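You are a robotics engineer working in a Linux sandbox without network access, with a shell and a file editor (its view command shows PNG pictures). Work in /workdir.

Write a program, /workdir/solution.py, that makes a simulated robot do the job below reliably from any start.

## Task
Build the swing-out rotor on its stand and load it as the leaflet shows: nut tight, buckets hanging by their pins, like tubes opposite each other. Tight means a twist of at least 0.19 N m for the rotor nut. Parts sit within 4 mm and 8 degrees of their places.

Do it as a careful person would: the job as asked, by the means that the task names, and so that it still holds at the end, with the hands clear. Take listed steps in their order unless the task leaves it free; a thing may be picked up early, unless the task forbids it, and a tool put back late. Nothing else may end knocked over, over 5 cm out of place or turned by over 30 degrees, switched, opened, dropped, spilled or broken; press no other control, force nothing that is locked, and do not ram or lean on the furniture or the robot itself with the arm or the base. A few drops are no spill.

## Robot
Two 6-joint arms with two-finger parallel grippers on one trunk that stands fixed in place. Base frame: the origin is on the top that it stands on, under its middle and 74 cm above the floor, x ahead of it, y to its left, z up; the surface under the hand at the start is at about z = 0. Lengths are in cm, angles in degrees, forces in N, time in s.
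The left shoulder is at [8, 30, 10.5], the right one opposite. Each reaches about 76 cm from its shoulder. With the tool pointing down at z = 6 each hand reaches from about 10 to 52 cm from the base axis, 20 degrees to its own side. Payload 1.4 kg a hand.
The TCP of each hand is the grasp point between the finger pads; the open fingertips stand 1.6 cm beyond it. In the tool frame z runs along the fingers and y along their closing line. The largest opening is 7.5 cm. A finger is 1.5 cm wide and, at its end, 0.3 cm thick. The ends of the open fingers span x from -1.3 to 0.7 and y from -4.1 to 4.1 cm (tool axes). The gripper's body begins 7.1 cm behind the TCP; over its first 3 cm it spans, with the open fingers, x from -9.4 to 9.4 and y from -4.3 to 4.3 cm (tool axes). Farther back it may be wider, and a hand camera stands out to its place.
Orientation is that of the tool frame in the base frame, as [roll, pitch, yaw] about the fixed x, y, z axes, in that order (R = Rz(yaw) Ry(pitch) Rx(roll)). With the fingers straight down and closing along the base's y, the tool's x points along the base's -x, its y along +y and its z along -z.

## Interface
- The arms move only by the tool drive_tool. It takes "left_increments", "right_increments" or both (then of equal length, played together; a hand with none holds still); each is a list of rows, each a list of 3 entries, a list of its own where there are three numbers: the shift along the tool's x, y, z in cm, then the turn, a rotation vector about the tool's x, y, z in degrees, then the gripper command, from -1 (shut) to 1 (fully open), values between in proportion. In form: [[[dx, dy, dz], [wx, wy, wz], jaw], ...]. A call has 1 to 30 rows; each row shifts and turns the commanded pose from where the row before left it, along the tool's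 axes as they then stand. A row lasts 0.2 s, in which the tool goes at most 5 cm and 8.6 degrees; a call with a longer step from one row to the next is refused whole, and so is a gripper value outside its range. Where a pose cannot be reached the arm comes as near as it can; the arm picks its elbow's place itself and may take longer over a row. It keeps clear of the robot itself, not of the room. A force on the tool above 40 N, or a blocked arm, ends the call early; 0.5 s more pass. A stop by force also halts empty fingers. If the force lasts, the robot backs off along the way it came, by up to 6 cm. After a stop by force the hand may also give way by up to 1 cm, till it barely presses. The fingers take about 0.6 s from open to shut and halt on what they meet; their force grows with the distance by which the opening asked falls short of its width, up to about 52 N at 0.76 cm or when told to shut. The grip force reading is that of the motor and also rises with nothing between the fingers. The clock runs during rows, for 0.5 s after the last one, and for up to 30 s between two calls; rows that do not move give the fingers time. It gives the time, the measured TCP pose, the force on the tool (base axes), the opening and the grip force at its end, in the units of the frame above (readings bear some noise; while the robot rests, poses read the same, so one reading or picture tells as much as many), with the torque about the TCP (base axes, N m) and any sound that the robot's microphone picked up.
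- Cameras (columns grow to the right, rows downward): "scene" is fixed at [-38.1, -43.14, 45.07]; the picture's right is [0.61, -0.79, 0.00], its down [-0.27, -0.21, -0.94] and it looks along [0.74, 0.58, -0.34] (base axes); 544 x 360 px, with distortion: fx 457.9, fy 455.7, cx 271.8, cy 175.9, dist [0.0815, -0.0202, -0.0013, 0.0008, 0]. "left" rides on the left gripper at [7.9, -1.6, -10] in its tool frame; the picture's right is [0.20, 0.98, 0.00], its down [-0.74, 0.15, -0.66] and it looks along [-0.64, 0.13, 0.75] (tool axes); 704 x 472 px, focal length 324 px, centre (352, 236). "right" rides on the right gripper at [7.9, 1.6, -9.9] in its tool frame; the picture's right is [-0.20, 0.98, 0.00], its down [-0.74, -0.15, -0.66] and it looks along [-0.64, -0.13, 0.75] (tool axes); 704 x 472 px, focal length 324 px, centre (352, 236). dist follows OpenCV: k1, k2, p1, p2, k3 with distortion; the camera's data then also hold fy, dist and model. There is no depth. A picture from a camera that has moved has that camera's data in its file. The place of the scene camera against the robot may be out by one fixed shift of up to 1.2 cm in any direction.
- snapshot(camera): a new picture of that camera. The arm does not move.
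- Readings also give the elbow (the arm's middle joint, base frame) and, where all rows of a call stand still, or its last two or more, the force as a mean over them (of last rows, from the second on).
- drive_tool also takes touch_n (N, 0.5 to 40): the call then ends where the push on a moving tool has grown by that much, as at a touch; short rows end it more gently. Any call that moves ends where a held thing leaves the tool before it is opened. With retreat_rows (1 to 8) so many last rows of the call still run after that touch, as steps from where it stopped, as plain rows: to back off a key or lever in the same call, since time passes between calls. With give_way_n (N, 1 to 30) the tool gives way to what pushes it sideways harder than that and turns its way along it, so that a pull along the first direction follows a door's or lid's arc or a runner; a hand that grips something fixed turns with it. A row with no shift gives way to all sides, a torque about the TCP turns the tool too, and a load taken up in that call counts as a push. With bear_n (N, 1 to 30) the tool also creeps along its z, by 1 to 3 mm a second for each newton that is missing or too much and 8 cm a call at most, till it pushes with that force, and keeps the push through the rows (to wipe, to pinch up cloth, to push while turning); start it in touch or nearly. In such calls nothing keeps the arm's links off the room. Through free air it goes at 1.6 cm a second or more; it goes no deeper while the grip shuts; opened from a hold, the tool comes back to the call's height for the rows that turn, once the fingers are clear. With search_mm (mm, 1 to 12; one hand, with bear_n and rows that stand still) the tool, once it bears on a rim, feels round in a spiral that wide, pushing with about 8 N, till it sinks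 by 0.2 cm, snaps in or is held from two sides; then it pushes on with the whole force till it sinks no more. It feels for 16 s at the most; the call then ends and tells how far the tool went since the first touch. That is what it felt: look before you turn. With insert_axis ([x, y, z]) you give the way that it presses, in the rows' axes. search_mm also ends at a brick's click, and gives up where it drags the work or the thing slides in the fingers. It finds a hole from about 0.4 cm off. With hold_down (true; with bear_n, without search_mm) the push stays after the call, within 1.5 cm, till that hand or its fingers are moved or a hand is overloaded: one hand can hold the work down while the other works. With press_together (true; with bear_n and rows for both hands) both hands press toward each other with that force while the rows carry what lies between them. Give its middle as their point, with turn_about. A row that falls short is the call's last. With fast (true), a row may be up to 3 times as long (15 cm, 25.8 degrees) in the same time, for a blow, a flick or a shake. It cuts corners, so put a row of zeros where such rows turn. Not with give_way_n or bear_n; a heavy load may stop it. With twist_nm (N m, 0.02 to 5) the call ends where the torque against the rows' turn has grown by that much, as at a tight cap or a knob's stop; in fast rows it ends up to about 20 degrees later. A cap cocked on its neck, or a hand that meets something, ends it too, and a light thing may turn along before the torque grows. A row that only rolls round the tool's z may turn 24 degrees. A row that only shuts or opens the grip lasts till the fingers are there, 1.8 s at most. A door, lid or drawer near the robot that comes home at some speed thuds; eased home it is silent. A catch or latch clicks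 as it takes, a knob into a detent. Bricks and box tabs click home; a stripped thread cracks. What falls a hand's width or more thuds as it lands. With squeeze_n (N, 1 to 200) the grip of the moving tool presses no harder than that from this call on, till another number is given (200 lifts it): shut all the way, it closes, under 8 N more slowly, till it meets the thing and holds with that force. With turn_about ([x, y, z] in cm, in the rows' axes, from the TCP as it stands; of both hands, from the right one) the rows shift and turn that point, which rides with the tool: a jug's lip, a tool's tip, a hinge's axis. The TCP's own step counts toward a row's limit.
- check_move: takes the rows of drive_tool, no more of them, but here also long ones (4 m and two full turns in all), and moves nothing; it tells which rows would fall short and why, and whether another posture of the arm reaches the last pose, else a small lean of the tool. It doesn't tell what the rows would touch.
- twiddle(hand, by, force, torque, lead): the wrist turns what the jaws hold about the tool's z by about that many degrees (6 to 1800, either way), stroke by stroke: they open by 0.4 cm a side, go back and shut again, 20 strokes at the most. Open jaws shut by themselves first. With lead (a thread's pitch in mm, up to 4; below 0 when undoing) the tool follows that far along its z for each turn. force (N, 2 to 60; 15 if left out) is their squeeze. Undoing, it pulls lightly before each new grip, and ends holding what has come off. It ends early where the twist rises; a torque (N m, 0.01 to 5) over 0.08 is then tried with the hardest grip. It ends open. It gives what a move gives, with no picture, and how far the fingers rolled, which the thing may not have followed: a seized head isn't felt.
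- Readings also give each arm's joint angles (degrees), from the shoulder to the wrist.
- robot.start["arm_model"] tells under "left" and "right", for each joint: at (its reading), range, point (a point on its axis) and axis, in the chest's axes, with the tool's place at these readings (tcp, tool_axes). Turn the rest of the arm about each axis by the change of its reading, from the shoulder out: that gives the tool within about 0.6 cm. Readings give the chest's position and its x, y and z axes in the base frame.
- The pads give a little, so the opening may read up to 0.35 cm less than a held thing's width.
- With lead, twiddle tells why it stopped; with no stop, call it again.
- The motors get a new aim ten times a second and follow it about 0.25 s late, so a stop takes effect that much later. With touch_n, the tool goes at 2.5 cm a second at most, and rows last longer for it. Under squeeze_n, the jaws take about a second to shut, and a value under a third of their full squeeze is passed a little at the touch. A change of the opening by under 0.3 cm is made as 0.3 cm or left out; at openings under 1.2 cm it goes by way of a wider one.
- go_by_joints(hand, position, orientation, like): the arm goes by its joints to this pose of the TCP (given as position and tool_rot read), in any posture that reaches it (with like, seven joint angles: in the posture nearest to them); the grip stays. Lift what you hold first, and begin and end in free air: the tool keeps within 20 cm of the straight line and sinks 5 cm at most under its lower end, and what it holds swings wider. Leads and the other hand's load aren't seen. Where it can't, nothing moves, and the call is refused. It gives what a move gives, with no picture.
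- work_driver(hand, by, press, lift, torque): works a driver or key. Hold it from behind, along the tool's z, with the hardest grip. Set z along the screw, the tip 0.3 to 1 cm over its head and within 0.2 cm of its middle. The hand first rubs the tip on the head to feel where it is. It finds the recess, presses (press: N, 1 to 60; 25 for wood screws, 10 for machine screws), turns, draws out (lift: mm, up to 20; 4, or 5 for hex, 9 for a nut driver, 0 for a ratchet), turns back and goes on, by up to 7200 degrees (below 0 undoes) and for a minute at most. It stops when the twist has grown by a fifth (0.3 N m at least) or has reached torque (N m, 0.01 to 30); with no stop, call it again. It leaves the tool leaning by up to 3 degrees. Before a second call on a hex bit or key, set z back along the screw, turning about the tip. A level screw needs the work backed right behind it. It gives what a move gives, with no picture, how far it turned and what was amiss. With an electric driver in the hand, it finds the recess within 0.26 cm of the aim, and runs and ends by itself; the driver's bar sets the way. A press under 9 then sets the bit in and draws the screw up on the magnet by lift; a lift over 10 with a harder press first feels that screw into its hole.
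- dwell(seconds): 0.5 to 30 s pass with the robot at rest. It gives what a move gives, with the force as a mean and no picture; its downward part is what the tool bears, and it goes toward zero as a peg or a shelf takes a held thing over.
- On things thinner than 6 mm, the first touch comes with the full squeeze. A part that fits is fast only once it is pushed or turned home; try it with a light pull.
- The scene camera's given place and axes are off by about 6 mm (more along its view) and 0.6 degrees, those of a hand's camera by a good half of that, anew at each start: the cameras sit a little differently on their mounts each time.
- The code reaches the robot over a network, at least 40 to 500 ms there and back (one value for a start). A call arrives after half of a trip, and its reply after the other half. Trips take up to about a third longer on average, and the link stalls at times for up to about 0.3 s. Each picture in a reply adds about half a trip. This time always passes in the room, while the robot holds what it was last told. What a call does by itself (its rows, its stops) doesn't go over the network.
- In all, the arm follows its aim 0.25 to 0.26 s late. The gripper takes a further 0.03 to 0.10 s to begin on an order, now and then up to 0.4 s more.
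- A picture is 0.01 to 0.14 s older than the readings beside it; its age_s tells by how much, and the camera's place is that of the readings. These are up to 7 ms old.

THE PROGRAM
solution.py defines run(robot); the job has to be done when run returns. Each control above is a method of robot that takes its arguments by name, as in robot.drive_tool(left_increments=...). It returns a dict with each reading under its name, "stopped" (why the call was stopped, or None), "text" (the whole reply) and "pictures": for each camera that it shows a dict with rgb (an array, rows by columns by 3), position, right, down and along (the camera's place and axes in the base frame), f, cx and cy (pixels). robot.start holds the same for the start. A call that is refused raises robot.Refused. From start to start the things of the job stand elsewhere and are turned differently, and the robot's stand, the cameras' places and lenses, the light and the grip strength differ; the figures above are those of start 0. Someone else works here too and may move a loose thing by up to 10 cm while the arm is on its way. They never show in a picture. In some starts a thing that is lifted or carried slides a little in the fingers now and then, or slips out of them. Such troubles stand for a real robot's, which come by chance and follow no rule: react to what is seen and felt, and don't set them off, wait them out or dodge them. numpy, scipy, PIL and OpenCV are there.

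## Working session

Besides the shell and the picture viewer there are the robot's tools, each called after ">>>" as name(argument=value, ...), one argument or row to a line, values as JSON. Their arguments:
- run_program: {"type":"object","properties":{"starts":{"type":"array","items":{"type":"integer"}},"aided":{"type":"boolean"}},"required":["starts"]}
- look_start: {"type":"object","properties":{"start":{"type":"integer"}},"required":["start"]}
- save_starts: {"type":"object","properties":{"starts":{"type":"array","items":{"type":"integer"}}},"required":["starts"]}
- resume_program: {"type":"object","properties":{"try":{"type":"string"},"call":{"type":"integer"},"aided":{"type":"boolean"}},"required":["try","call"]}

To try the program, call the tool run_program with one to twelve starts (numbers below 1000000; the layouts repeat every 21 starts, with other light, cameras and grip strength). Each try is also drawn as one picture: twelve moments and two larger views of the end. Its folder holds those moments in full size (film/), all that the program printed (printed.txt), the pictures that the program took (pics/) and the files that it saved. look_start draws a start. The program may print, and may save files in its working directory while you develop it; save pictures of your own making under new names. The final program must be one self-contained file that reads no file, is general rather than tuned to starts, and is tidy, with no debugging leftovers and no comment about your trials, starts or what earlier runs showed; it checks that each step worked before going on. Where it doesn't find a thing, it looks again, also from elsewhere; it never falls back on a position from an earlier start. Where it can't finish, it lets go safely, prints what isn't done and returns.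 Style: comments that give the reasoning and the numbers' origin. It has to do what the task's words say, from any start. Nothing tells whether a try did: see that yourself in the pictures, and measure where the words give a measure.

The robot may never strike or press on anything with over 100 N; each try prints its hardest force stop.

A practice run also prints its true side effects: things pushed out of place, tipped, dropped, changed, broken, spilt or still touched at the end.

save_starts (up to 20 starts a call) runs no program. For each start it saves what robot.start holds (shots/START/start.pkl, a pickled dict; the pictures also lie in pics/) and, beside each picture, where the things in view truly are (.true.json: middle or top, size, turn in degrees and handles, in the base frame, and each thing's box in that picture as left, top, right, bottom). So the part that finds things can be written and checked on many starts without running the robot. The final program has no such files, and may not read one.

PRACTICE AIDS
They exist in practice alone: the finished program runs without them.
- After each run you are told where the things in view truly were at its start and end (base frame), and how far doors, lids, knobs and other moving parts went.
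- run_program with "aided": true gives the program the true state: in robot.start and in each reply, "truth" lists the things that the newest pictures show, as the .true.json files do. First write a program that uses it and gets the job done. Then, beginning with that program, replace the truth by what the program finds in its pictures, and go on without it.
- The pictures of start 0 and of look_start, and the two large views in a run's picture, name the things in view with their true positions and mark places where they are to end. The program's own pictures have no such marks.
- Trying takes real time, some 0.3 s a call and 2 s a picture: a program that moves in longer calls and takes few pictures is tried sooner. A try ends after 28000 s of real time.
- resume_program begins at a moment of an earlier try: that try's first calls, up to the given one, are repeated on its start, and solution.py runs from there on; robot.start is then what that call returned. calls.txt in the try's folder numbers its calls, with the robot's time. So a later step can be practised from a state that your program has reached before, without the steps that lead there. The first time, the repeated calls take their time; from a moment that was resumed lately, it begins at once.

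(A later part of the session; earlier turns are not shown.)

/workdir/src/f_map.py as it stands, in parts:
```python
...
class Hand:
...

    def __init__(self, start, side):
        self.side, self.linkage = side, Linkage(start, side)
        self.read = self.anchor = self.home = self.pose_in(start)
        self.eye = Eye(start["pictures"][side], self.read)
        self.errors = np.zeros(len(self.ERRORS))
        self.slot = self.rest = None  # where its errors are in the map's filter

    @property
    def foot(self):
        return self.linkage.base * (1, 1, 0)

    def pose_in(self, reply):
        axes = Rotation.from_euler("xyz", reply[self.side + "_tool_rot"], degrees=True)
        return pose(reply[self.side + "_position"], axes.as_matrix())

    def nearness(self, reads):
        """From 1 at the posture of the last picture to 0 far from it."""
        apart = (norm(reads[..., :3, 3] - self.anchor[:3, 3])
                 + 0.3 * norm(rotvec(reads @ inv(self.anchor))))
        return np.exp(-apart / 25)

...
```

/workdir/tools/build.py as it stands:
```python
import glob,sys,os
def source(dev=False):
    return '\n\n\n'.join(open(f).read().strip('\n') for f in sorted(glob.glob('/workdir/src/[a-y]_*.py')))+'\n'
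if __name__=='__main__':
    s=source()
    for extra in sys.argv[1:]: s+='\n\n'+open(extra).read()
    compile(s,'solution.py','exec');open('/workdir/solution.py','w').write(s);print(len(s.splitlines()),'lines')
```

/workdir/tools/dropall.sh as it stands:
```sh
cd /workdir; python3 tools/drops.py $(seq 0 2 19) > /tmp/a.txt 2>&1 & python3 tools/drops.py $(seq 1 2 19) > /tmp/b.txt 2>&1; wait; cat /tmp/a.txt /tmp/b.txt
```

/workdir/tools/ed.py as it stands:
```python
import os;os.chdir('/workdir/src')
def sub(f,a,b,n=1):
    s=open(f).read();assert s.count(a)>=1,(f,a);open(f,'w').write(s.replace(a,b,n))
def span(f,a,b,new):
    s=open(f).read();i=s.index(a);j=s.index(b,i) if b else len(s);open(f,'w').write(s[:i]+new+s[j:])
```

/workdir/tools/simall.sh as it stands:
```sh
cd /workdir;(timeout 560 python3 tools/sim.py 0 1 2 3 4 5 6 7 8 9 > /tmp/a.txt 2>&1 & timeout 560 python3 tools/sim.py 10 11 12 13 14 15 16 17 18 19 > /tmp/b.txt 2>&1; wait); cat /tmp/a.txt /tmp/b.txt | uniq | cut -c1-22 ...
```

```bash
cd /workdir && sed -n 251,800p src/j_job.py | head -c 29500
```

```text
                arm.follow([goal])
            seen = self.look(arm, thing)[0]
            if seen is False or (seen is None and lift == low):
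                raise Trouble(f"the {shape.name} is not where it was")
            change = step_between(planned, thing.frame, thing.landmark)
            turned = (shape.period or lies(planned)) and abs(change[5]) > 10
            if norm(change[:3]) > 1.2 or turned or thing.turn_known != turn_known:
                return False
        if not turn_known and not lies(planned):
            raise Trouble(f"the pins of the {shape.name} are not seen")
        if not arm.reaches(raised(grips_on(shape, thing.frame)[grip], -0.3)):
            raise Trouble(f"the arm does not get down to the {shape.name}")
        for _ in range(3):
            goal = grips_on(shape, thing.frame)[grip]
            arm.arrive(goal, goal[:3, 3], 0.12, tries=2)
            if self.look(arm, thing)[0] is False:
                raise Trouble(f"the {shape.name} has moved away")
            miss = grips_on(shape, thing.frame)[grip][:3, 3] - arm.true()[:3, 3]
            if norm(miss[:2]) < 0.22 and abs(miss[2]) < 0.12:
                break
        self.grasp(arm, thing)
        # A lying part may have its other end under the rotor.
        arm.rise(self.headroom(arm, arm.true(), arm.gap, 1.5) if lies(planned) else high)
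        return True

    def grasp(self, arm, thing):
        """Shuts the fingers on a part, which then rides with the hand in the map."""
        shape, local = thing.shape, inv(arm.true()) @ thing.frame
        arm.shut(GRIPS[shape].squeeze)
        # The pads give by up to 0.35. A lying part may be held by its narrower foot, or askew.
        excess = arm.gap - GRIPS[shape].width + 0.6 * by_foot(shape, local)
        if not -0.55 - 0.7 * lies(thing.frame) < excess < 0.35 + 1.8 * lies(thing.frame):
            raise Trouble(f"the fingers missed the {shape.name}")
        # They set the part midway between them, and parallel to them unless it jams.
        at = carry(inv(local), PAD) * EZ
        held, axis = carry(local, at), local[:3, 2]
        askew = math.degrees(math.asin(axis[1]))
        jam = np.clip(excess / 0.7, 0, 1) * (abs(askew) > 12)
        straighten = about(held, unit(np.cross(EY, axis)) * askew * (1 - jam))
        doubt = spread(0.08, 2.0 if shape in TUBES else 1.2) + jam * spread(0.2, 4)
        self.world.put(thing, arm, pose(-held[1] * EY) @ straighten @ local,
                       lever(-at) @ doubt @ lever(-at).T)
        arm.load, thing.seat, thing.checked, self.target = thing, None, False, None

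    def turned(self, arm, seat):
        """The seat in the turn in which the held part is best brought there; None if it can't be."""
        shape, local = arm.load.shape, arm.load.local
        if seat.mouth and (by_foot(shape, local) or np.isinf(slant_cost(shape, slant_of(local)))):
            return None
        turns = pose(axes=rot(np.outer(np.arange(0, 360, seat.keyed and shape.period or 10), EZ)))
        merits = self.planner.merit(arm, seat.frame @ turns @ inv(local), seat.entry + HOVER,
                                    arm.gap + 1.0, self.under(seat))
        if not np.isfinite(merits.max()):
            return None
        return seat._replace(local=seat.local @ turns[merits.argmax()])

    def bring(self, arm, seat):
        """Brings the held part over its seat. Returns the seat in the turn that is to be used."""
        tool = raised(seat.frame @ inv(arm.load.local), seat.entry + HOVER)
        if seat.parent and not seat.in_view(arm, tool):
            # A long part in a slanting hand hides its seat, so first look from farther back.
            ahead = heading(hand_angles(tool)[0])
            views = np.array([pose(up * EZ - back * ahead) @ tool
                              for back in (3, 6, 9, 12, 15) for up in (0, 1.5, 3, 5, -3)])
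            good = ((self.planner.leeway(arm, views) > 2)
                    & (self.planner.room(arm, views, arm.gap, arm.load) > 0.6)
                    & [seat.in_view(arm, view) for view in views])
            if good.any():
                self.move(arm, views[good.argmax()])
                self.sight(arm, seat)
        for _ in range(2):  # once more if the part or its seat turns out to have shifted
            seat = self.target = self.turned(arm, seat)
            if not seat:
                raise Trouble(f"the {arm.load.shape.name} has slid too far in the fingers")
            self.move(arm, raised(seat.frame @ inv(arm.load.local), seat.entry + HOVER))
            self.sight(arm, seat)
            miss = step_between(arm.load.frame, raised(seat.frame, seat.entry + HOVER),
                                arm.load.place)
            if norm(miss[:3]) < 1.2 and norm(miss[3:5]) < 4:
                break
        return seat

    def sight(self, arm, seat):
        """Measures the held part and its seat in one picture."""
        self.world.loosen(arm.load, 0.001 * slacks_of(arm.load)[0] + spread(0.01, 0.1))
        seen = self.look(arm, arm.load, *seat.chain)
        if seen[0] is False:  # it may have swung far
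            self.world.loosen(arm.load, 8 * slacks_of(arm.load)[0])
            seen = self.look(arm, arm.load, *seat.chain)
        if not seen[0] and seat.mouth:  # unseen, it can only be set down on the table
            self.targets = [each for k, each in enumerate(self.targets) if k < 1 or not each.mouth]
            raise Trouble(f"the {arm.load.shape.name} is not seen in the hand")
        if False in seen[1:] and not any(seen[1:]):
            raise Trouble(f"the {seat.parent.shape.name} is not where it was")

    def line_up(self, arm, seat, height):
        """Holds the part this high over its seat, and corrects until a picture agrees."""
        for _ in range(4):
            wanted = raised(seat.frame, height)
            arm.arrive(wanted @ inv(arm.load.local), wanted[:3, 3], seat.within)
            self.sight(arm, seat)
            miss = step_between(arm.load.frame, raised(seat.frame, height), arm.load.place)
            twist = abs(miss[5]) if arm.load.shape.period and seat.mouth else 0
            if norm(miss[:2]) < 1.3 * seat.within and norm(miss[3:5]) < 1.5 and twist < 1:
                break

    @staticmethod
    def height_over(arm, seat):
        return arm.load.landmark[2] - carry(seat.frame, arm.load.shape.landmark)[2]

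    def lower(self, arm, seat, level):
        """Lowers the held part to a level over its seat. Tells if it got there."""
        start = self.height_over(arm, seat)
        for asked in np.linspace(start, level, max(int((start - level) / 1.3), 0) + 2)[1:]:
            arm.sink(self.height_over(arm, seat) - asked)
            # The arm gives way by 1 cm to 10 N, so a part that is held up is pressed gently.
            for size in (0.1, 0.2, 0.3, None):
                height = self.height_over(arm, seat)
                if height < asked + 0.22:
                    break
                if size is None:
                    return False
                self.wiggle(arm, size)
                if height < seat.mouth - 0.2:  # it is in its hole, so friction holds it back
                    arm.sink(np.clip(self.height_over(arm, seat) - asked, 0, 0.35))
        return True

    @staticmethod
    def wiggle(arm, size):
        """Feels round for the hole, rocking the part so that it does not jam."""
        aim, place, angles = arm.aim, arm.load.place, np.arange(12) * 60.0
        rocked = arm.shake(aim, place, 1.2 * np.sin(np.radians(angles * 1.5 + 45)))
        twists = 16 * size * (arm.load.shape.period > 0) * np.sin(np.radians(angles / 2))
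        arm.run([*(pose(size * heading(angle)) @ about(place, twist * EZ) @ each
                   for angle, twist, each in zip(angles, twists, rocked)), aim])

    def push_home(self, arm, seat):
        """Lowers a part that is lined up all the way. Tells if it went in."""
        thing = arm.load
        if not self.lower(arm, seat, max(seat.mouth - 0.7, 0)):
            return False
        # A part slides the last millimetre of a deep bore by itself. One that was held up may have
        # slid between the fingers instead, and a tube swings aside unfelt, so it is checked early.
        for level in [seat.mouth - 2] * (thing.shape in TUBES) + [0.1 if seat.deep else -0.05]:
            self.lower(arm, seat, level)
            seen = self.look(arm, thing, *seat.chain)[0]
            aside = norm(carry(inv(thing.frame) @ seat.frame, seat.mouth * EZ)[:2])
            if (seen is False or aside > 1.3
                    or self.height_over(arm, seat) > level + (0.5 if seat.deep else 0.35)):
                return False
        return True

    def insert(self, arm, seat):
        """Puts the held part into its seat. Returns the seat in the turn that the part has."""
        seat = self.bring(arm, seat)
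        if not seat.mouth:
            self.line_up(arm, seat, 0.7)
            arm.sink(self.height_over(arm, seat) + 0.2)
            return seat
        for _ in range(3):
            if seat.entry > seat.mouth + 1:
                self.line_up(arm, seat._replace(within=0.12), seat.entry + 0.3)
            self.line_up(arm, seat, seat.mouth + 0.2 + seat.within)
            if self.push_home(arm, seat):
                return seat
            arm.rise(max(seat.mouth + 0.5 - self.height_over(arm, seat), 0.3))
            self.sight(arm, seat)
        raise Trouble(f"the {arm.load.shape.name} does not go into its place")

    def note_released(self, arm, seat):
        thing, arm.load = arm.load, None
        thing.seat, thing.merit = seat if seat.parent else None, 1.0
        self.world.put(thing, seat.parent, seat.local, play_of(thing.shape) if seat.parent
                       else resting(thing.shape, seat.local, 0.4))

    def let_go(self, arm, seat):
        """Opens, draws back, and looks how the part sits."""
        thing = arm.load
        arm.set_opening(arm.gap + 1.1)
        self.note_released(arm, seat)
        if lies(seat.local):  # it settles and may roll, so it is found anew
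            self.lose(thing)
        arm.rise(clearance(thing.shape, thing.frame))
        if self.look(arm, thing, *seat.chain)[0]:
            thing.checked = self.sits(thing)

    @staticmethod
    def sits(thing, within=0.3, tilt=5.0):
        """Whether a part is in its seat; unless told so, by a stricter measure than the task's."""
        if not thing.seat:
            return False
        off = carry(thing.local, thing.shape.landmark) - carry(thing.seat.local, thing.shape.landmark)
        return max(norm(off[:2]), off[2]) < within and (thing.seat.deep or tilt_of(thing.local) < tilt)

    def ways_down(self, arm):
        """Spots in easy reach for the held part: to stand on, or to lie on, ready for a new grip."""
        shape, base = arm.load.shape, arm.foot

        def some(radius):
            spots = self.free_spots(arm.load, radius)
            cost = abs(norm(spots - base) - 32) + 0.2 * norm(spots - self.world.of(STAND)[0].place)
            return spots[np.argsort(cost + 12 * self.planner.random.random(len(spots)))[:25]]

        def promising(spot):
            laid = Thing(shape, spot.frame, None)
            return any(self.plan(laid, seat)[0] > REGRIP / 2 for seat in self.seats_for(shape)[:1])

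        standing, lying = [spot_at(upright(spot)) for spot in some(shape.radius)], []
        # It is laid down as flat as the hand can tip it.
        pitch = np.clip(wrap(slant_of(arm.load.local) + 90, 180), LYING_PITCHES[0], -LYING_PITCHES[0])
        turns = hand_axes(YAWS, pitch) @ arm.load.local[:3, :3]
        middle = (shape.radius + abs(turns[0, 2, 2]) * shape.height / 2) * EZ
        for spot in some(shape.height / 2 - 1.5) if shape.fallen else ():
            # The wrist tips back far enough for the next grip only if the part lies across the arm.
            across = abs(heading(bearing_of(turns[:, :, 2])) @ unit(spot - base) - 0.2) < 0.09
            lying += [spot_at(pose(spot + middle, turn) @ pose(-shape.middle)) for turn in turns[across]]
        yield from () if shape in TUBES else standing
        yield from (spot for spot in lying if self.turned(arm, spot) and promising(spot))
        yield from standing + lying

    def place(self, arm):
        """Puts the held part into the first of its targets that this grip allows, or down."""
        targets = (self.targets.pop(0) for _ in range(len(self.targets)))
        for target in itertools.chain(targets, self.ways_down(arm)):
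            seat = self.turned(arm, target)
            if seat:
                return self.let_go(arm, self.insert(arm, seat))
        raise Trouble(f"there is no place to put the {arm.load.shape.name}")

    def transfer(self, thing, seat):
        """Brings a part to a seat, or a step nearer to it. Tells if there is a way to do so."""
        merit, arm, grip, target = self.plan(thing, seat)
        if not np.isfinite(merit):
            return False
        tool = grips_on(thing.shape, thing.frame)[grip]
        if not thing.parent and not lies(thing.frame):
            thing.homes = [home_of(thing)]
        # If the target will not do, another seat may; else the part is put back and taken anew.
        self.targets = [target, target, *self.seats_for(thing.shape), *thing.homes]
        try:
            if self.pick(arm, thing, grip):
                self.place(arm)
        except Trouble:
            thing.failed.append((arm, tool))
            self.inspected &= thing.shape is not ROTOR  # the shaft's turn may be mistaken
            raise
        return True

    def pushes(self, thing):
        """Pushes that bring a part nearer to the open table: by how much, from where, which way."""
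        shape, along = thing.shape, np.linspace(-1, 1, 7)
        body = carry(thing.frame, np.outer(1 + along, shape.middle)) * (1, 1, 0)
        across = np.cross(thing.frame[:3, 2], EZ)
        goals = self.free_spots(thing, 9.0)
        goals = goals[np.any([abs(norm(goals - arm.foot) - 33) < 12 for arm in self.arms], 0)]
        # They are short, as the part soon veers off the fingertips.
        for way, k, length in itertools.product(ring(1, 0, 18), (1, 3, 5), (2.5, 5)):
            # A rod that is pushed near one end turns about a point beyond its middle.
            swing = (1 + 3 * along[k] * along) / (1 + 3 * along[k] ** 2) - 1
            moves = way + np.outer(swing, across) * (across @ way)
            track = body + np.multiply.outer(np.linspace(0, length, 4), moves)
            room = self.room_at(track, thing).min(1)
            before, after = norm(goals - track[[0, -1], :, None]).min((1, 2), initial=99)
            if before - after > 0.4 and room.min() > min(room[0], shape.radius + 0.5) - 0.2:
                behind = body[k] - np.outer(np.arange(0, 15, 0.5), way)
                clear = norm(behind[:, None] - body).min(1) > shape.radius + 1.3
                yield before - after, behind[clear.argmax()], (length + 1.0) * way

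    def best_push(self, thing, lift):
        """The arm, its first tool pose and its shift, among the few best pushes that can be made."""
        options = []
        for gain, start, shift in sorted(self.pushes(thing), key=lambda push: -push[0]):
            tools = grips_on(NUT, pose(start))  # the fingertips go as low as for the nut
            for arm in self.arms if len(options) < 4 else ():
                merits = self.planner.merit(arm, tools, lift, 0.0, ())
                fit = np.isfinite(merits)
                if fit.any():
                    later = pose([[shift / 2], [shift]]) @ tools[fit]
                    merits = np.r_[[merits[fit]], self.planner.merit(arm, later, 0, 0.0, [thing])].min(0)
                    if np.isfinite(merits.max()):
                        options.append((gain + merits.max() / 2, arm, tools[fit][merits.argmax()], shift))
        return max(options, key=lambda option: option[0])[1:] if options else None

    def nudge(self, thing):
        """Pushes a part that no grip can reach with the shut fingers. Tells if there is a way to."""
        place, lift = thing.place, 2 * thing.shape.radius
        racked = thing.shape in TUBES and not lies(thing.frame)
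        push = not racked and self.best_push(thing, lift)
        if push:
            arm, tool, shift = push
            self.move(arm, raised(tool, lift), 0.0)
            if self.look(arm, thing)[0] is False or norm(thing.place - place) > 1:
                raise Trouble(f"the {thing.shape.name} is not where it was")
            arm.arrive(tool, tool[:3, 3], 0.2, tries=2)
            self.lose(thing)
            arm.follow(pose(np.outer([*np.linspace(0, 1, 24), 1, 0.5, 0], shift)) @ tool)
            arm.rise(lift)
        return bool(push)

    def fit_one(self, shapes):
        """Brings one part of these kinds to its seat, or a step nearer to it."""
        pairs = [(thing, seat) for shape in shapes for seat in self.seats_for(shape)
                 for thing in self.world.of(shape) if not thing.seat]
        pairs.sort(key=lambda pair: (round(self.nearness(pair[1]), 1),
                                     norm(pair[0].place - self.arms[0].foot)))
        if not pairs:
            raise Trouble(f"no {shapes[0].name} can be found")
        if not any(self.transfer(*pair) for pair in pairs) and not self.nudge(pairs[0][0]):
            self.inspect(pairs[0][0], 1)  # the map may be mistaken about it
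            raise Trouble(f"no {shapes[0].name} can be reached")

    def check(self, thing):
        """Finds out how a part sits that was let go over its seat, and sets it anew if need be."""
        if not self.inspect(thing, 2):  # it may have stayed at the mouth
            self.world.put(thing, thing.parent, raised(thing.seat.local, thing.seat.mouth), ASKEW)
            if not self.inspect(thing, 2):
                self.lose(thing)
                raise Trouble(f"the {thing.shape.name} is not in its place")
        thing.checked = self.sits(thing)
        if not thing.checked:
            self.transfer(thing, thing.seat)
            raise Trouble(f"the {thing.shape.name} did not sit right")

    def stroke_for(self, nut):
        """The arm, first yaw, pitch and sweep of the best clockwise stroke round the nut."""
        seat = nut.seat._replace(local=pose(NUT_LEVEL * EZ), entry=THREAD + 1)
        merits = np.array([self.merits(arm, nut, seat=seat) for arm in self.arms])
        worst = np.minimum.accumulate([np.roll(merits, k, 1) for k in range(19)])
        worst = worst + 1.2 * np.sqrt(np.arange(19))[:, None, None, None]
        steps, arm, yaw, pitch = np.unravel_index(worst.argmax(), worst.shape)
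        if steps < 3:
            raise Trouble("there is no room to turn the nut")
        return self.arms[arm], yaw, pitch, 10.0 * steps

    def nut_height(self, arm, nut):
        """Measures how far the nut still is from the washer."""
        self.world.loosen(nut, spread((0.01, 0.01, 0.07), 0.2))
        if not self.look(arm, nut, nut.parent)[0]:
            nut.checked = False
            raise Trouble("the nut is not seen on its stud")
        return nut.local[2, 3] - NUT_LEVEL

    def tighten(self):
        """Runs the nut down, stroke by stroke, until the hand has twice felt the twist asked."""
        nut, opening = self.world.of(NUT)[0], GRIPS[NUT].width + SLACK
        arm, yaw, pitch, sweep = self.stroke_for(nut)
        turns = np.linspace(0, -sweep, int(sweep / 7.5) + 1)

        def tools():
            first = grips_on(NUT, upright(nut.place, yaw_of(nut.parent.frame)))[yaw, pitch]
            return np.array([about(nut.place, turn * EZ) @ first for turn in turns])

        at = len(turns) // 2
        self.move(arm, raised(tools()[at], NUT.height + 1), opening)
        self.nut_height(arm, nut)
        # The fingers slip at about 0.015 N m for each newton of squeeze, which spares the thread.
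        squeeze, idle, felt = 30, [0.1], 0
        # The thread's pitch is 1.25 mm, so 6.5 turns lead down; twice as many are allowed.
        for _ in range(int(13 * 360 / sweep)):
            arm.follow(tools()[at::-1])
            height = self.nut_height(arm, nut)
            arm.arrive(tools()[0], nut.place, 0.15, tries=2)
            arm.shut(squeeze)
            aims = arm.aims_for(raised(tools(), -0.25 if height > THREAD - 0.15 else -0.08))
            # Fingers that slip for long climb off the nut, so near its seat it goes row by row.
            at, stride, twists = 0, 1 if height < 0.3 else 6, []
            while at < len(aims) - 1 and felt < 2 and sum(each > TWIST / 2 for each in twists) < 4:
                arm.run(aims[at + 1:at + stride + 1])
                at = min(at + stride, len(aims) - 1)
                twists.append(arm.twist - np.median(idle))
                felt += twists[-1] > TWIST
                if twists[-1] < TWIST / 2:
                    idle.append(arm.twist)
            arm.set_opening(opening)
            if felt == 2:
                arm.rise(NUT.height + 1)
                if self.nut_height(arm, nut) > 0.25:
                    raise Trouble("the nut jams before it is down")
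                nut.seat, self.tight = nut.seat._replace(local=pose(NUT_LEVEL * EZ)), True
                return
            squeeze += 8 * (max(twists) > TWIST / 2)
        raise Trouble("the nut does not get tight")

    def recover(self):
        """After a trouble: finds out what the hands still hold, and lifts them straight clear."""
        for arm in self.arms:
            if arm.parked:
                continue
            arm.play([arm.aim] * 3)
            if arm.load and not arm.holds():
                seat = self.target
                if seat and norm(arm.load.place[:2] - seat.frame[:2, 3]) < 1:
                    self.note_released(arm, seat)  # it may well have dropped into its place
                else:
                    self.lose(arm.load)
                    arm.load = None
            if not arm.load and arm.opening == 0 and arm.gap > 0.4:
                arm.set_opening(arm.gap + 1.1)
            lifts = np.arange(0, 12, 0.5)
            tools = raised(arm.true(), lifts)
            room = self.planner.room(arm, tools, arm.gap, arm.load)
            merits = np.minimum(room, 1.2) + 0.3 * np.minimum(lifts, 3) * (room[0] < 3)
            reached = np.cumprod(self.planner.leeway(arm, tools) > 1)
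            arm.rise(lifts[np.argmax(np.where(reached, merits, -np.inf))])

    def lacking(self, shapes):
        """How many parts of these kinds are not in their seats."""
        return sum(shape.count - sum(bool(thing.seat) for thing in self.world.of(shape))
                   for shape in shapes)

    def open_step(self):
        """The kinds of part of the first step that is not done; None if all are."""
        return next((shapes for shapes in ORDER
                     if self.lacking(shapes) or (NUT in shapes and not self.tight)), None)

    def undone(self):
        if not self.world:
            return ["all"]
        steps = [f"{self.lacking([shape])} x {shape.name}" for shapes in ORDER for shape in shapes
                 if self.lacking([shape])]
        return steps + ["tightening the nut"] * (not self.tight) or ["the last check"]

    def advance(self):
        """Does the next thing that is due. Returns False once there is none."""
        holding = [arm for arm in self.arms if arm.load]
        unchecked = [thing for thing in self.world.things if thing.seat and not thing.checked]
        shapes = self.open_step()
        if holding:
            self.place(holding[0])
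        elif unchecked:
            self.check(unchecked[0])
        elif not shapes:
            if self.reviewed:
                return False
            self.reviewed = True
            self.review()
        elif not self.world.of(STAND)[0].turn_known or not self.inspected:
            self.inspected = len(self.inspect(self.world.of(STAND)[0], 2)) > 0
            if not (self.inspected and self.world.of(STAND)[0].turn_known):
                raise Trouble("the stand's shaft is not seen")
        elif NUT in shapes and any(nut.seat for nut in self.world.of(NUT)):
            self.tighten()
        else:
            if self.fruitless < 4 and not self.search(shapes):
                self.fruitless += 1
            self.fit_one(shapes)
        return True

    def work(self):
        rounds, shaken = collections.Counter(), False
        while True:
            shapes = self.open_step() or TUBES
            rounds[shapes[0]] += 1
            if rounds[shapes[0]] > SPARE_ROUNDS + 3 * sum(shape.count for shape in shapes):
                raise Stuck("too much has gone wrong")
            try:
                if shaken:
                    self.recover()
                shaken = False
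                if not self.advance():
                    return
            except Trouble as trouble:
                print(trouble)
                shaken = True

    def review(self):
        """Looks over the loaded rotor from two sides. Only the tubes can still be set anew."""
        parts = [thing for thing in self.world.things if thing.seat]
        for thing in parts:  # they are measured afresh
            self.world.put(thing, thing.parent, thing.seat.local, play_of(thing.shape))
        sightings = self.inspect(self.world.of(STAND)[0], 2, parts)
        for thing, seen in zip(parts, zip(*sightings)):
            gone = thing.shape in TUBES and False in seen and not any(seen)
            if gone or not self.sits(thing, *TOLERANCE):
                print(f"a {thing.shape.name} does not look right")
                thing.checked = thing.shape not in TUBES

    def build(self):
        self.survey()
        self.search(PARTS)
        if not self.world.of(STAND):
            raise Stuck("the stand is not found")
        self.work()

    def leave(self):
        """Sets down what a hand still holds, and takes both hands clear."""
        for arm in self.arms:
            self.targets = list(arm.load.homes) if arm.load else []
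            for _ in range(3 * bool(arm.load)):
                with contextlib.suppress(Trouble):
                    self.recover()
                    if arm.load:
                        self.place(arm)
            if arm.load:  # all else has failed, so it is let go as low as there is room for
                lifts = np.arange(0, -20, -0.5)
                room = self.planner.room(arm, raised(arm.true(), lifts), arm.gap, arm.load)
                with contextlib.suppress(Trouble):
                    arm.sink(-lifts[np.argmax(room < 0.3)])
                arm.load, arm.opening = None, min(arm.gap + 1.1, OPEN)
        for arm in 2 * self.arms:
            with contextlib.suppress(Trouble):
                self.recover()
                self.park(arm)


def run(robot):
    job = Job(robot)
    try:
        job.build()
        print("The rotor is built and loaded.")
    except (Stuck, Trouble) as reason:
        print(f"Given up: {reason}. Not done: {', '.join(job.undone())}.")
    if job.world:
        job.leave()
```

```bash
cd /workdir && cat > /tmp/e1.py <<'EOF'
exec(open('/workdir/tools/ed.py').read())
sub('f_map.py', '''        self.foot = self.linkage.base * (1, 1, 0)
''', '')
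sub('f_map.py', '''    def pose_in(self, reply):
''', '''    @property
    def foot(self):
        return self.linkage.base * (1, 1, 0)

    def pose_in(self, reply):
''')
EOF
grep -n "def foot" src/f_map.py || python3 /tmp/e1.py; grep -n "foot" src/f_map.py; python3 tools/build.py; cat tools/drops.py; cat /tmp/drop.py; cat tools/foot.py
```

```text
16:    # of overhang, the arm's foot, the tool, and a rest that holds only near the last picture.
28:    def foot(self):
329:            if lies(frames[best]):  # the colour hardly tells head from foot
2533 lines
# dry runs with a part dropped somewhere on its way: drops.py SEED layouts...
import sys,os,copy
os.environ['OMP_NUM_THREADS']=os.environ['OPENBLAS_NUM_THREADS']='1'
exec(open('/workdir/tools/sim.py').read().split("if __name__")[0])
SH=[v for v in globals().values() if isinstance(v,Shape)]
class P(pickle.Pickler):
    def persistent_id(s,o): return o.name if isinstance(o,Shape) else 'R' if isinstance(o,R) else None
class U(pickle.Unpickler):
    def persistent_load(s,k): return R() if k=='R' else [v for v in SH if v.name==k][0]
def cases(s,rng):
    import io
    J=make(s);found=[];_f=Arm.follow
    def follow(arm,tools,opening=None):
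        t=arm.load
        if t and len(tools)>3 and rng.random()<0.5:
            for _ in range(30):
                k=min(int(len(tools)*max(rng.uniform(-0.3,1),0)),len(tools)-1);sh=t.shape
                mid=carry(tools[k]@t.local,sh.middle)*(1,1,0)+rng.normal(0,2.5,3)*(1,1,0)
                if sh in (BUCKET,SLEEVE,*TUBES):
                    ax=sh.fallen.axes[rng.integers(36)];fr=pose(mid+3*ax*(1,1,0)+sh.fallen.level*EZ,rot(math.degrees(math.acos(ax[2]))*unit(np.cross(EZ,ax))))@pose(-sh.middle)
                    fr=fr@upright((0,0,0),math.degrees(math.atan2(ax[1],ax[0]))+rng.uniform(-30,30))
                else: fr=upright(mid,rng.uniform(0,360))
                pts=carry(fr,np.outer((0.1,0.5,1,1.5,1.9),sh.middle))
                solids=[(o.shape,o.frame) for o in J.world.things if o is not t]+[(MAST,pose(MAST_PLACE))]+[(ARM_FOOT,pose(a.linkage.base*(1,1,0))) for a in J.arms]
                if all(o.distance(carry(inv(f),pts)).min()>sh.radius*0.9 for o,f in solids):
                    b=io.BytesIO();P(b).dump((J,t,arm));found.append((s,b.getvalue(),fr));break
        _f(arm,tools,opening)
    Arm.follow=follow;J.work();Arm.follow=_f;return found
def setup(case):
    import io
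    s,b,fr=case;J,t,arm=U(io.BytesIO(b)).load();arm.load=None;arm.w=0;arm.gap=0;J.world.things.remove(t)
    t=J.world.add(t.shape,fr,spread(.01,.1));t.turn_known=not lies(fr) or not t.shape.period;J.out=[];J.target=None;return J,t
if __name__=='__main__':
  if sys.argv[1]=='make':
    for s in map(int,sys.argv[2:]): pickle.dump(cases(s,np.random.default_rng(s)),open('/workdir/tools/tab/drops%d.pkl'%s,'wb'))
  else:
    tot=collections.Counter()
    for s in [a for a in sys.argv[1:] if a[0]!='-']:
      only=s.split('.')[1:];s=int(s.split('.')[0])
      for i,case in enumerate(pickle.load(open('/workdir/tools/tab/drops%d.pkl'%s,'rb'))):
        if only and str(i) not in only: continue
        J,t=setup(case);fr=t.frame;why='';t0=time.time()
        shapes=TUBES if t.shape in TUBES else [t.shape]
        for k in range(12):
            try:
                if k and why: J.recover()
                h=[a for a in J.arms if a.load]
                if h: J.place(h[0])
                elif not any(J.transfer(t,seat) for seat in J.seats_for(t.shape)[:2]):
                    if J.lacking(shapes)>1 and k<4: J.fit_one(shapes)
                    else: J.nudge(t)
            except Trouble as e: why=str(e)
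            except Stuck as e: why=str(e);break
            if t.seat: break
        tot[t.shape.name[-6:],bool(t.seat)]+=1
        tot["downs"," "]+=sum("*" in o for o in J.out)
        if not t.seat or V or sum("*" in o for o in J.out)>3 or "push" in ' '.join(J.out):
            mid=carry(fr,t.shape.middle);near=min([(float(o.distance(mid[None])[0]),o.shape.name) for o in J.world.things if o is not t]+[(norm((mid-a.linkage.base)[:2])-5.6,'foot') for a in J.arms])
            print('ok' if t.seat else 'FAIL','%d.%d'%(s,i),t.shape.name,mid[:2].round(),'axis %.0f'%math.degrees(math.atan2(fr[1,2],fr[0,2])),'near %.1f %s'%near,why,' '.join(J.out),'%.0fs'%(time.time()-t0),flush=True)
    print(sorted(tot.items()))
# test rig: lets each kind of part go once during its lift
DROPS={}
_rise=Arm.rise;_rng=np.random.default_rng(int(time.time()))
def rise(self,height):
    t=self.load
    if t and not self.robot.job.target and not DROPS.get(t.shape) and t.shape is not COLLAR:
        DROPS[t.shape]=1;h=min(height,_rng.uniform(3.5,6.5)) if t.shape is not RED_TUBE else height
        _rise(self,h);self.load=None;self.set_opening(self.gap+1.0);self.run([raised(self.aim,3)]);self.shut(20);self.load=t;L('PRINT rig: let go at %.1f'%h);self.run([self.aim])
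    _rise(self,height)
Arm.rise=rise
import glob,pickle,time,traceback,functools
DEV=dict(stop=None)
NAME={'rotor stand':'stand','swing bucket':'bucket','tube sleeve':'sleeve','thick washer':'washer','rotor nut':'nut'}
np.set_printoptions(suppress=True,linewidth=200,precision=2)
_f=open('dev.txt','a');N=dict(calls=0,pics=0,depth=0,t=0)
import builtins
def L(*a): builtins.print('%4d'%N['calls'],' '*N['depth'],*a,file=_f,flush=True)
def _d(x):
    if isinstance(x,Arm): return x.side[0].upper()
    if isinstance(x,Thing): return '%s%s'%(x.shape.name,x.place.round(1))
    if isinstance(x,Seat): return 'seat(%s %s)'%(x.parent.shape.name if x.parent else 'table',x.frame[:3,3].round(1))
    if isinstance(x,Shape): return x.name
    if isinstance(x,np.ndarray): return str(x[:3,3].round(1)) if x.shape==(4,4) else str(x.round(2)) if x.size<8 else '..'
    if isinstance(x,(list,tuple)): return '('+','.join(map(_d,x))+')' if len(x)<7 else '..'
    return '%.2f'%x if isinstance(x,float) else str(x)
def trace(cls,name,post=None):
    f=getattr(cls,name,None)
    if f is None: return
    def g(self,*a,**k):
        N['depth']+=1;t=time.process_time()
        try: r=f(self,*a,**k)
        except Trouble as e: N['depth']-=1;L(name,*map(_d,a),'!!',e);raise
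        N['depth']-=1;L(name,*(map(_d,a) if name not in('sight','lower','insert','bring') else ()),'->',_d(r) if r is not None else '',post(self,*a) if post else '',*(['%.1fs'%(time.process_time()-t)] if time.process_time()-t>2 else []));return r
    setattr(cls,name,g)
def _post(self,arm,*a): return 'posture %s'%Planner.posture(arm,arm.true()).round(0)
for n in 'plan inspect insert let_go survey tighten stroke_for recover search check review'.split(): trace(Job,n)
trace(Job,'pick',lambda s,arm,*a:'gap %.2f %s'%(arm.gap,_post(s,arm)));trace(Job,'bring',_post)
def _rel(s,arm,seat,*a):
    m=step_between(seat.frame,arm.load.frame,arm.load.place);return 'rel %s tilt %.1f twist %.1f F %s'%(m[:3].round(2),tilt_of(arm.load.frame),wrap(m[5],arm.load.shape.period or 1e-3),arm.reply[arm.side+'_contact_force'])
for n in 'sight lower'.split(): trace(Job,n,_rel)
_arr,_run=Arm.arrive,Arm.run;TR=[]
def arun(self,*a,**k): _run(self,*a,**k);TR.append(self.true())
def arrive(self,goal,pivot,*a,**k):
    TR.clear()
    try: _arr(self,goal,pivot,*a,**k)
    finally: L('arrive z%.1f'%pivot[2],*[(10*step_between(t,goal,pivot)[:3]).round(1) for t in TR],'rot %.1f'%norm(step_between(TR[-1],goal,pivot)[3:]) if TR else '')
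Arm.arrive,Arm.run=arrive,arun
_wig=Job.wiggle
def wig(self,arm,*a): L('before wiggle h %.2f aim-read %.2f'%(self.height_over(arm,self.target),arm.aim[2,3]-arm.read[2,3]),arm.reply[arm.side+'_contact_force']);return _wig(arm,*a)
Job.wiggle=wig
NOTES=[];FITS=[];_try,_mea,_upd=Map.try_fit,Map.measure,Map.update
def tryf(self,*a): f=_try(self,*a);FITS.append([f,False]);return f
def upd(self,rows,info,pull):
    for f in FITS: f[1]=f[1] or (f[0] is not None and f[0].info is info)
    _upd(self,rows,info,pull)
def mea(self,p,ts,*a):
    FITS.clear();r=_mea(self,p,ts,*a)
    NOTES.extend((ts,f,k>0) for k,(f,used) in enumerate(FITS) if f is not None and (k==0 or used));del NOTES[:-200];return r
Map.try_fit,Map.measure,Map.update=tryf,mea,upd
class P(pickle.Pickler):
    def persistent_id(s,o): return ('S',o.name) if isinstance(o,Shape) else ('C',o.__name__) if isinstance(o,type) and globals().get(o.__name__) is o else ('N',0) if isinstance(o,Proxy) else None
_look=Lookout.look;_snap=Lookout.snapshot
def snap(self,arm):
    global PIC;PIC=_snap(self,arm);return PIC
Lookout.snapshot=snap
def look(self,arm,*wanted):
    P(open('before%03d.pkl'%N['pics'],'wb')).dump((self.world,arm,wanted,self.last_seen))
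    NOTES.clear();before=set(self.world.things);r=_look(self,arm,*wanted)
    out=['%s%s q%.2f s%.2f x%.0f'%('*'*lo,ts[0].shape.name[:3] if len(ts)==1 else 'G%d'%len(ts),f.quality,f.share,f.surprise) for ts,f,lo in NOTES if lo or (len(ts)==1 and ts[0] in wanted[:2]) or f.share>0.5 and(f.quality<0.5)]
    ch=['%s%s'%('+' if t not in before else '-',_d(t)) for t in before^set(self.world.things)]
    L('look#%d'%(N['pics']-1),arm.side[0],''.join('?' if x is None else 'T' if x else 'F' for x in r),' | '.join(out),*ch)
    p=PIC;pickle.dump(dict(data=N['data'],camera=p.camera,f=p.focal,mount=arm.eye.mount,gap=p.gap,things=[(t.shape.name,t.frame,t.turn_known,t in wanted) for t in self.world.things],truth=N.get('truth')),open('look%03d.pkl'%(N['pics']-1),'wb'))
    return r
Lookout.look=look
_play=Arm.play
def play(self,*a,**k):
    r=_play(self,*a,**k)
    if r: L('STOP',r,self.reply[self.side+'_ft_torque'],self.reply[self.side+'_contact_force'],'gap',self.gap,[l for l in self.reply['text'].split('\n') if 'reach' in l])
    return r
Arm.play=play
class Proxy:
    def __init__(s,robot): s.r=robot;s.start=robot.start;s.Refused=robot.Refused;s.log=[];s.survey=True
    def __getattr__(s,n):
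        f=getattr(s.r,n)
        def g(**k):
            r=f(**k);N['calls']+=1
            for k2 in r:
                if 'sound' in k2 or 'hear' in k2: L('SOUND',k2,r[k2])
            if n=='snapshot':
                N['truth']=r.get('truth');N['data']={a:b for a,b in r['pictures'][k['camera']].items() if a!='rgb'};cv2.imwrite('p%03d.png'%N['pics'],r['pictures'][k['camera']]['rgb'][...,::-1]);N['pics']+=1
                if s.survey: r['cam']=k['camera'];r['gap']=[a for a in s.job.arms if a.side==k['camera']][0].gap;s.log.append(r)
            return r
        return g
def save_state(job):
    P(open('state%04d.pkl'%N['calls'],'wb')).dump(job)
def load_state(path,robot):
    class U(pickle.Unpickler):
        def persistent_load(s,k): return robot if k[0]=='N' else globals()[k[1]] if k[0]=='C' else [v for v in globals().values() if isinstance(v,Shape) and v.name==k[1]][0]
    job=U(open(path,'rb')).load();job.robot=robot;N['calls']=int(path[-8:-4])
    for a in job.arms: a.robot=robot
    for t in job.world.things: t.__dict__.setdefault('failed',[])
    return job
_adv=Job.advance
def advance(self):
    save_state(self);L('=== state saved');return _adv(self)
Job.advance=advance
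_survey=Job.survey
def survey(self):
    try: _survey(self)
    finally:
        if self.robot.survey: pickle.dump((self.robot.start,self.robot.log),open('log.pkl','wb'));self.robot.survey=False;self.robot.log=[]
    L(' '.join('%s/%.0f'%(_d(t),t.merit)+('y%.0f'%yaw_of(t.frame) if t.shape.period and t.turn_known else '') for t in self.world.things),[s.name for s in self.missing()])
    L([a.errors[:6].round(1) for a in self.arms])
Job.survey=survey
trace(Job,'nut_height',lambda s,arm,n:'')
_run_all=run;_init=Job.__init__
def init(self,robot): robot.job=self;_init(self,robot)
Job.__init__=init
def main(robot): _run_all(robot)
_print=builtins.print
def print(*a): L('PRINT',*a);_print(*a)
def resumed(path,robot):
    job=robot.job=load_state(glob.glob('/workdir/runs/'+path.split('/')[0]+'*')[0]+'/state%04d.pkl'%int(path.split('/')[1]),robot);robot.survey=False;return job
def go_on(job):
    try: job.work()
    except Stuck as e: print('Stuck',e)
    job.leave()
def run(robot):
    try: main(Proxy(robot))
    except (Exception,SystemExit) as e:
        L(traceback.format_exc()[-600:] if not isinstance(e,(Trouble,Stuck)) else e);print('EXC',repr(e))
    L('cpu %.0f'%time.process_time(),'pics',N['pics'])
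_shut=Arm.shut
def shut(self,sq):
    _shut(self,sq)
    if sq<30: L('shut gap',self.gap)
Arm.shut=shut
```

```bash
cd /workdir && time bash tools/dropall.sh 2>&1 | cut -c1-230
```

```text
ok 0.5 yellow tube [46. 18.] axis 35 near 3.2 bucket  yL48 rR48 rL54 pushL18 yL12* yL-30 2s
ok 0.6 red tube [37. 10.] axis -15 near 0.9 rotor  rR48 yL48 pushL0 rL0* rL-30 3s
ok 2.7 sleeve [42.  6.] axis -25 near 2.9 rack  pushL11 pushL11 sR-18* sL18 2s
ok 2.9 red tube [30. 25.] axis -145 near 2.4 rotor  yL30 pushL42 rL-30* rL-30 3s
ok 2.10 yellow tube [27.  7.] axis 125 near 2.3 rotor  pushR42 yL0* yL-30 2s
FAIL 4.1 bucket [41. 10.] axis 105 near 0.6 rotor unreached bL18 bL18 bL36 2s
FAIL 4.6 sleeve [30. -0.] axis 135 near 0.8 rotor unreached sR24 sR42 3s
ok 4.9 yellow tube [45. 11.] axis -25 near 4.0 rotor  yL48 rR30(b43) rR48 pushL0 yL30* yL-36 2s
ok 10.9 yellow tube [ 44. -13.] axis -115 near 1.9 rack  yR30 rR24 rR42 pushR42 pushR-11 yR-36 3s
FAIL 12.7 red tube [19.  8.] axis 155 near 4.0 rotor no free way for the left arm  9s
FAIL 18.2 nut [31.  9.] axis 0 near 1.6 sleeve unreached pushL-12 pushR36 2s
[(('bucket', False), 1), (('bucket', True), 24), (('collar', True), 4), (('d tube', False), 1), (('d tube', True), 14), (('downs', ' '), 87), (('nut', False), 1), (('nut', True), 6), (('rotor', True), 7), (('sleeve', False), 1), (
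FAIL 1.7 yellow tube [33. -0.] axis -165 near 0.4 rotor unreached yR30(b37) rR30 rR42(b43) pushL-6 4s
FAIL 1.8 red tube [32. 13.] axis -5 near 0.2 bucket unreached yR30(b39) pushL-11 4s
ok 5.2 sleeve [29.  5.] axis 145 near 3.6 rotor  sL18 sL24 sR36 pushR48 sL-12* sL-30* sL18 4s
FAIL 9.1 bucket [52. 17.] axis -75 near 3.5 leaflet unreached bL18 bL18 bL12 pushR48 3s
FAIL 9.3 yellow tube [45.  8.] axis -105 near 2.8 rotor unreached yL30(b44) rL30 rL36 2s
ok 11.8 sleeve [30. 18.] axis -95 near 1.8 stand  sL36 sL24 sL24 pushL42 sL-24* sL-18* sL18 4s
FAIL 11.11 yellow tube [42.  9.] axis 35 near 0.0 bucket unreached yL36 rL36 rL36 2s
ok 15.5 bucket [32. 22.] axis -175 near 3.4 rotor  pushL-6 bL-30* bL-36* bL12 2s
[(('bucket', False), 1), (('bucket', True), 24), (('collar', True), 3), (('d tube', False), 1), (('d tube', True), 13), (('downs', ' '), 84), (('nut', True), 6), (('rotor', True), 5), (('sleeve', True), 24), (('w tube', False), 3)
real	1m21.409s
user	2m33.398s
sys	0m0.946s
```

```bash
cd /workdir && time bash tools/simall.sh 2>&1 | cut -c1-200; python3 tools/build.py; python3 tools/smoke.py 2>&1 | tail -3
```

```text
0 [35. 19.] [] cL6 rL6 wL36 nL6 Tl12/140 bL18 bL12 bL12 bL12 sL18 sL18 sL18 sR0* sL18 yL42 rR48 rL54 yL48 5s
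1 [28.  6.] [] cL6 rL6 wR18 nR18 Tl12/130 bL18 bL12 bL12 bL12 sL18 sR18 sL24 sR24(b44) yR30(b37) rR30 rR42(b43) yR30(b39) 4s
2 [33. 16.] [] cL6 rL6 wL12 nL6 Tl6/110 bL18 bL12 bL12 bL12 sL18 sL18 sL18 sR42 yL30 rL30 rL42 yL30 4s
3 [31. 18.] [] cL36 rL6 wL6 nL6 Tl6/130 bL12 bL12 bL12 bL18 sL18 sL18 sL18 sL18 yL30 rR42(b42) rL54 yL42 5s
4 [33.  8.] [] cR24 rL12 wL6 nR24 Tl12/120 bL18 bL18 bL12 bL30 sL24 sL18 sL36 sR24(b40) yL42 rR30(b43) rR48 yR30(b35) 5s
5 [33. 14.] [] cL6 rL6 wR36 nL30 Tl12/130 bL12 bL12 bL12 bL24 sL18 sL18 sL24 sL42 yR42 rR54(b41) yR54(b42) rR42 4s
6 [33. 18.] [] cL6 rL6 wL6 nL6 Tl6/120 bL12 bL12 bL12 bL24 sL18 sL18 sR36(b43) sR36* sL18 yL30 rL48 rR42(b41) yL42 5s
7 [33. 14.] [] cL6 rL6 wL24 nL12 Tl12/130 bL18 bL12 bL12 bL12 sL18 sL18 sL18 sL18 yL36 rR36(b40) rL54 yL42 4s
8 [39. 22.] [] cL12 rL12 wL42 nL36 Tl12/120 bL18 bL36 bL42 bL54* bL12 sL24 sL18 sL18 sL18 yL30 rL30 rL30 yL24 4s
9 [40. 18.] [] cL12 rL12 wL12 nL12 Tl12/110 bL18 bL18 bL18 bL12 sL24 sL24 sR0* sL18 sR42(b38) yL30(b44) rL30 rL36 yL30 5s
10 [30.  2.] [] cR12 rL12 wL12 nR12 Tl12/110 bL24 bL18 bL18 bL18 sR24 sR18 sR30(b41) sR24 yR30 rR24 rR42 yR30 4s
11 [38. 15.] [] cL6 rL12 wL6 nL12 Tl12/110 bL36 bL36 bL60* bL18 bL60* bL12 sL24 sL36 sL18 sL24 yL36 rL36 rL36 yL36 5s
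12 [27. 16.] [] cR30 rL6 wL0 nL6 Tl6/130 bL12 bL12 bL12 bL12 sL18 sL18 sL18 sR42 yL36 rR36 rL60 yL42 5s
13 [37. 11.] [] cL12 rL12 wL30 nL12 Tl12/100 bL18 bL18 bL12 bL24 sL24 sL24 sR0* sL18 sR36 yL30 rR42 rL54 yR42 5s
14 [28. 28.] [] cL12 rL6 wL0 nL12 Tl6/110 bL12 bL12 bL18 bL36 sL18 sL18 sL18 sR12* sL24 yL24 rL30 rL42 yL30 5s
15 [40. 15.] [] cL12 rL12 wL12 nL12 Tl12/90 bL24 bL18 bL18 bL18 sL24(b40) sL24 sL18 sL18 yL36 rL48 rR48 yL42 4s
16 [37. 15.] [] cL6 rL12 wL6 nL6 Tl12/120 bL18 bL18 bL18 bL30 sL24 sL24 sL36 sR42 yL30 rL48 rL54 yL42 4s
17 [34. 14.] [] cL6 rL6 wL18 nL6 Tl12/130 bL12 bL12 bL12 bL12 sL18 sL24 sL30 sR36 yL30 rL30 yL24 rL36 4s
18 [30. 21.] [] cL6 rL6 wL0 nL12 Tl6/130 bL12 bL12 bL18 bL24 sL18 sL18 sL18 sL18 yL30 rL48 rL54 yL36 4s
19 [30. 16.] [] cL6 rL6 wL6 nL6 Tl6/130 bL12 bL12 bL18 bL12 sL18 sL18 sR30(b43) sR12* sL18 yL24 rL36 rR36(b40) yL30 5s
2533 lines
the fingers missed the collar
the fingers missed the collar
Given up: too much has gone wrong. Not done: 1 x collar, 1 x rotor, 1 x washer, 1 x nut, 4 x bucket, 4 x sleeve, 2 x red tube, 2 x yellow tube, tightening the nut.
real	0m47.482s
user	1m31.609s
sys	0m0.456s
```

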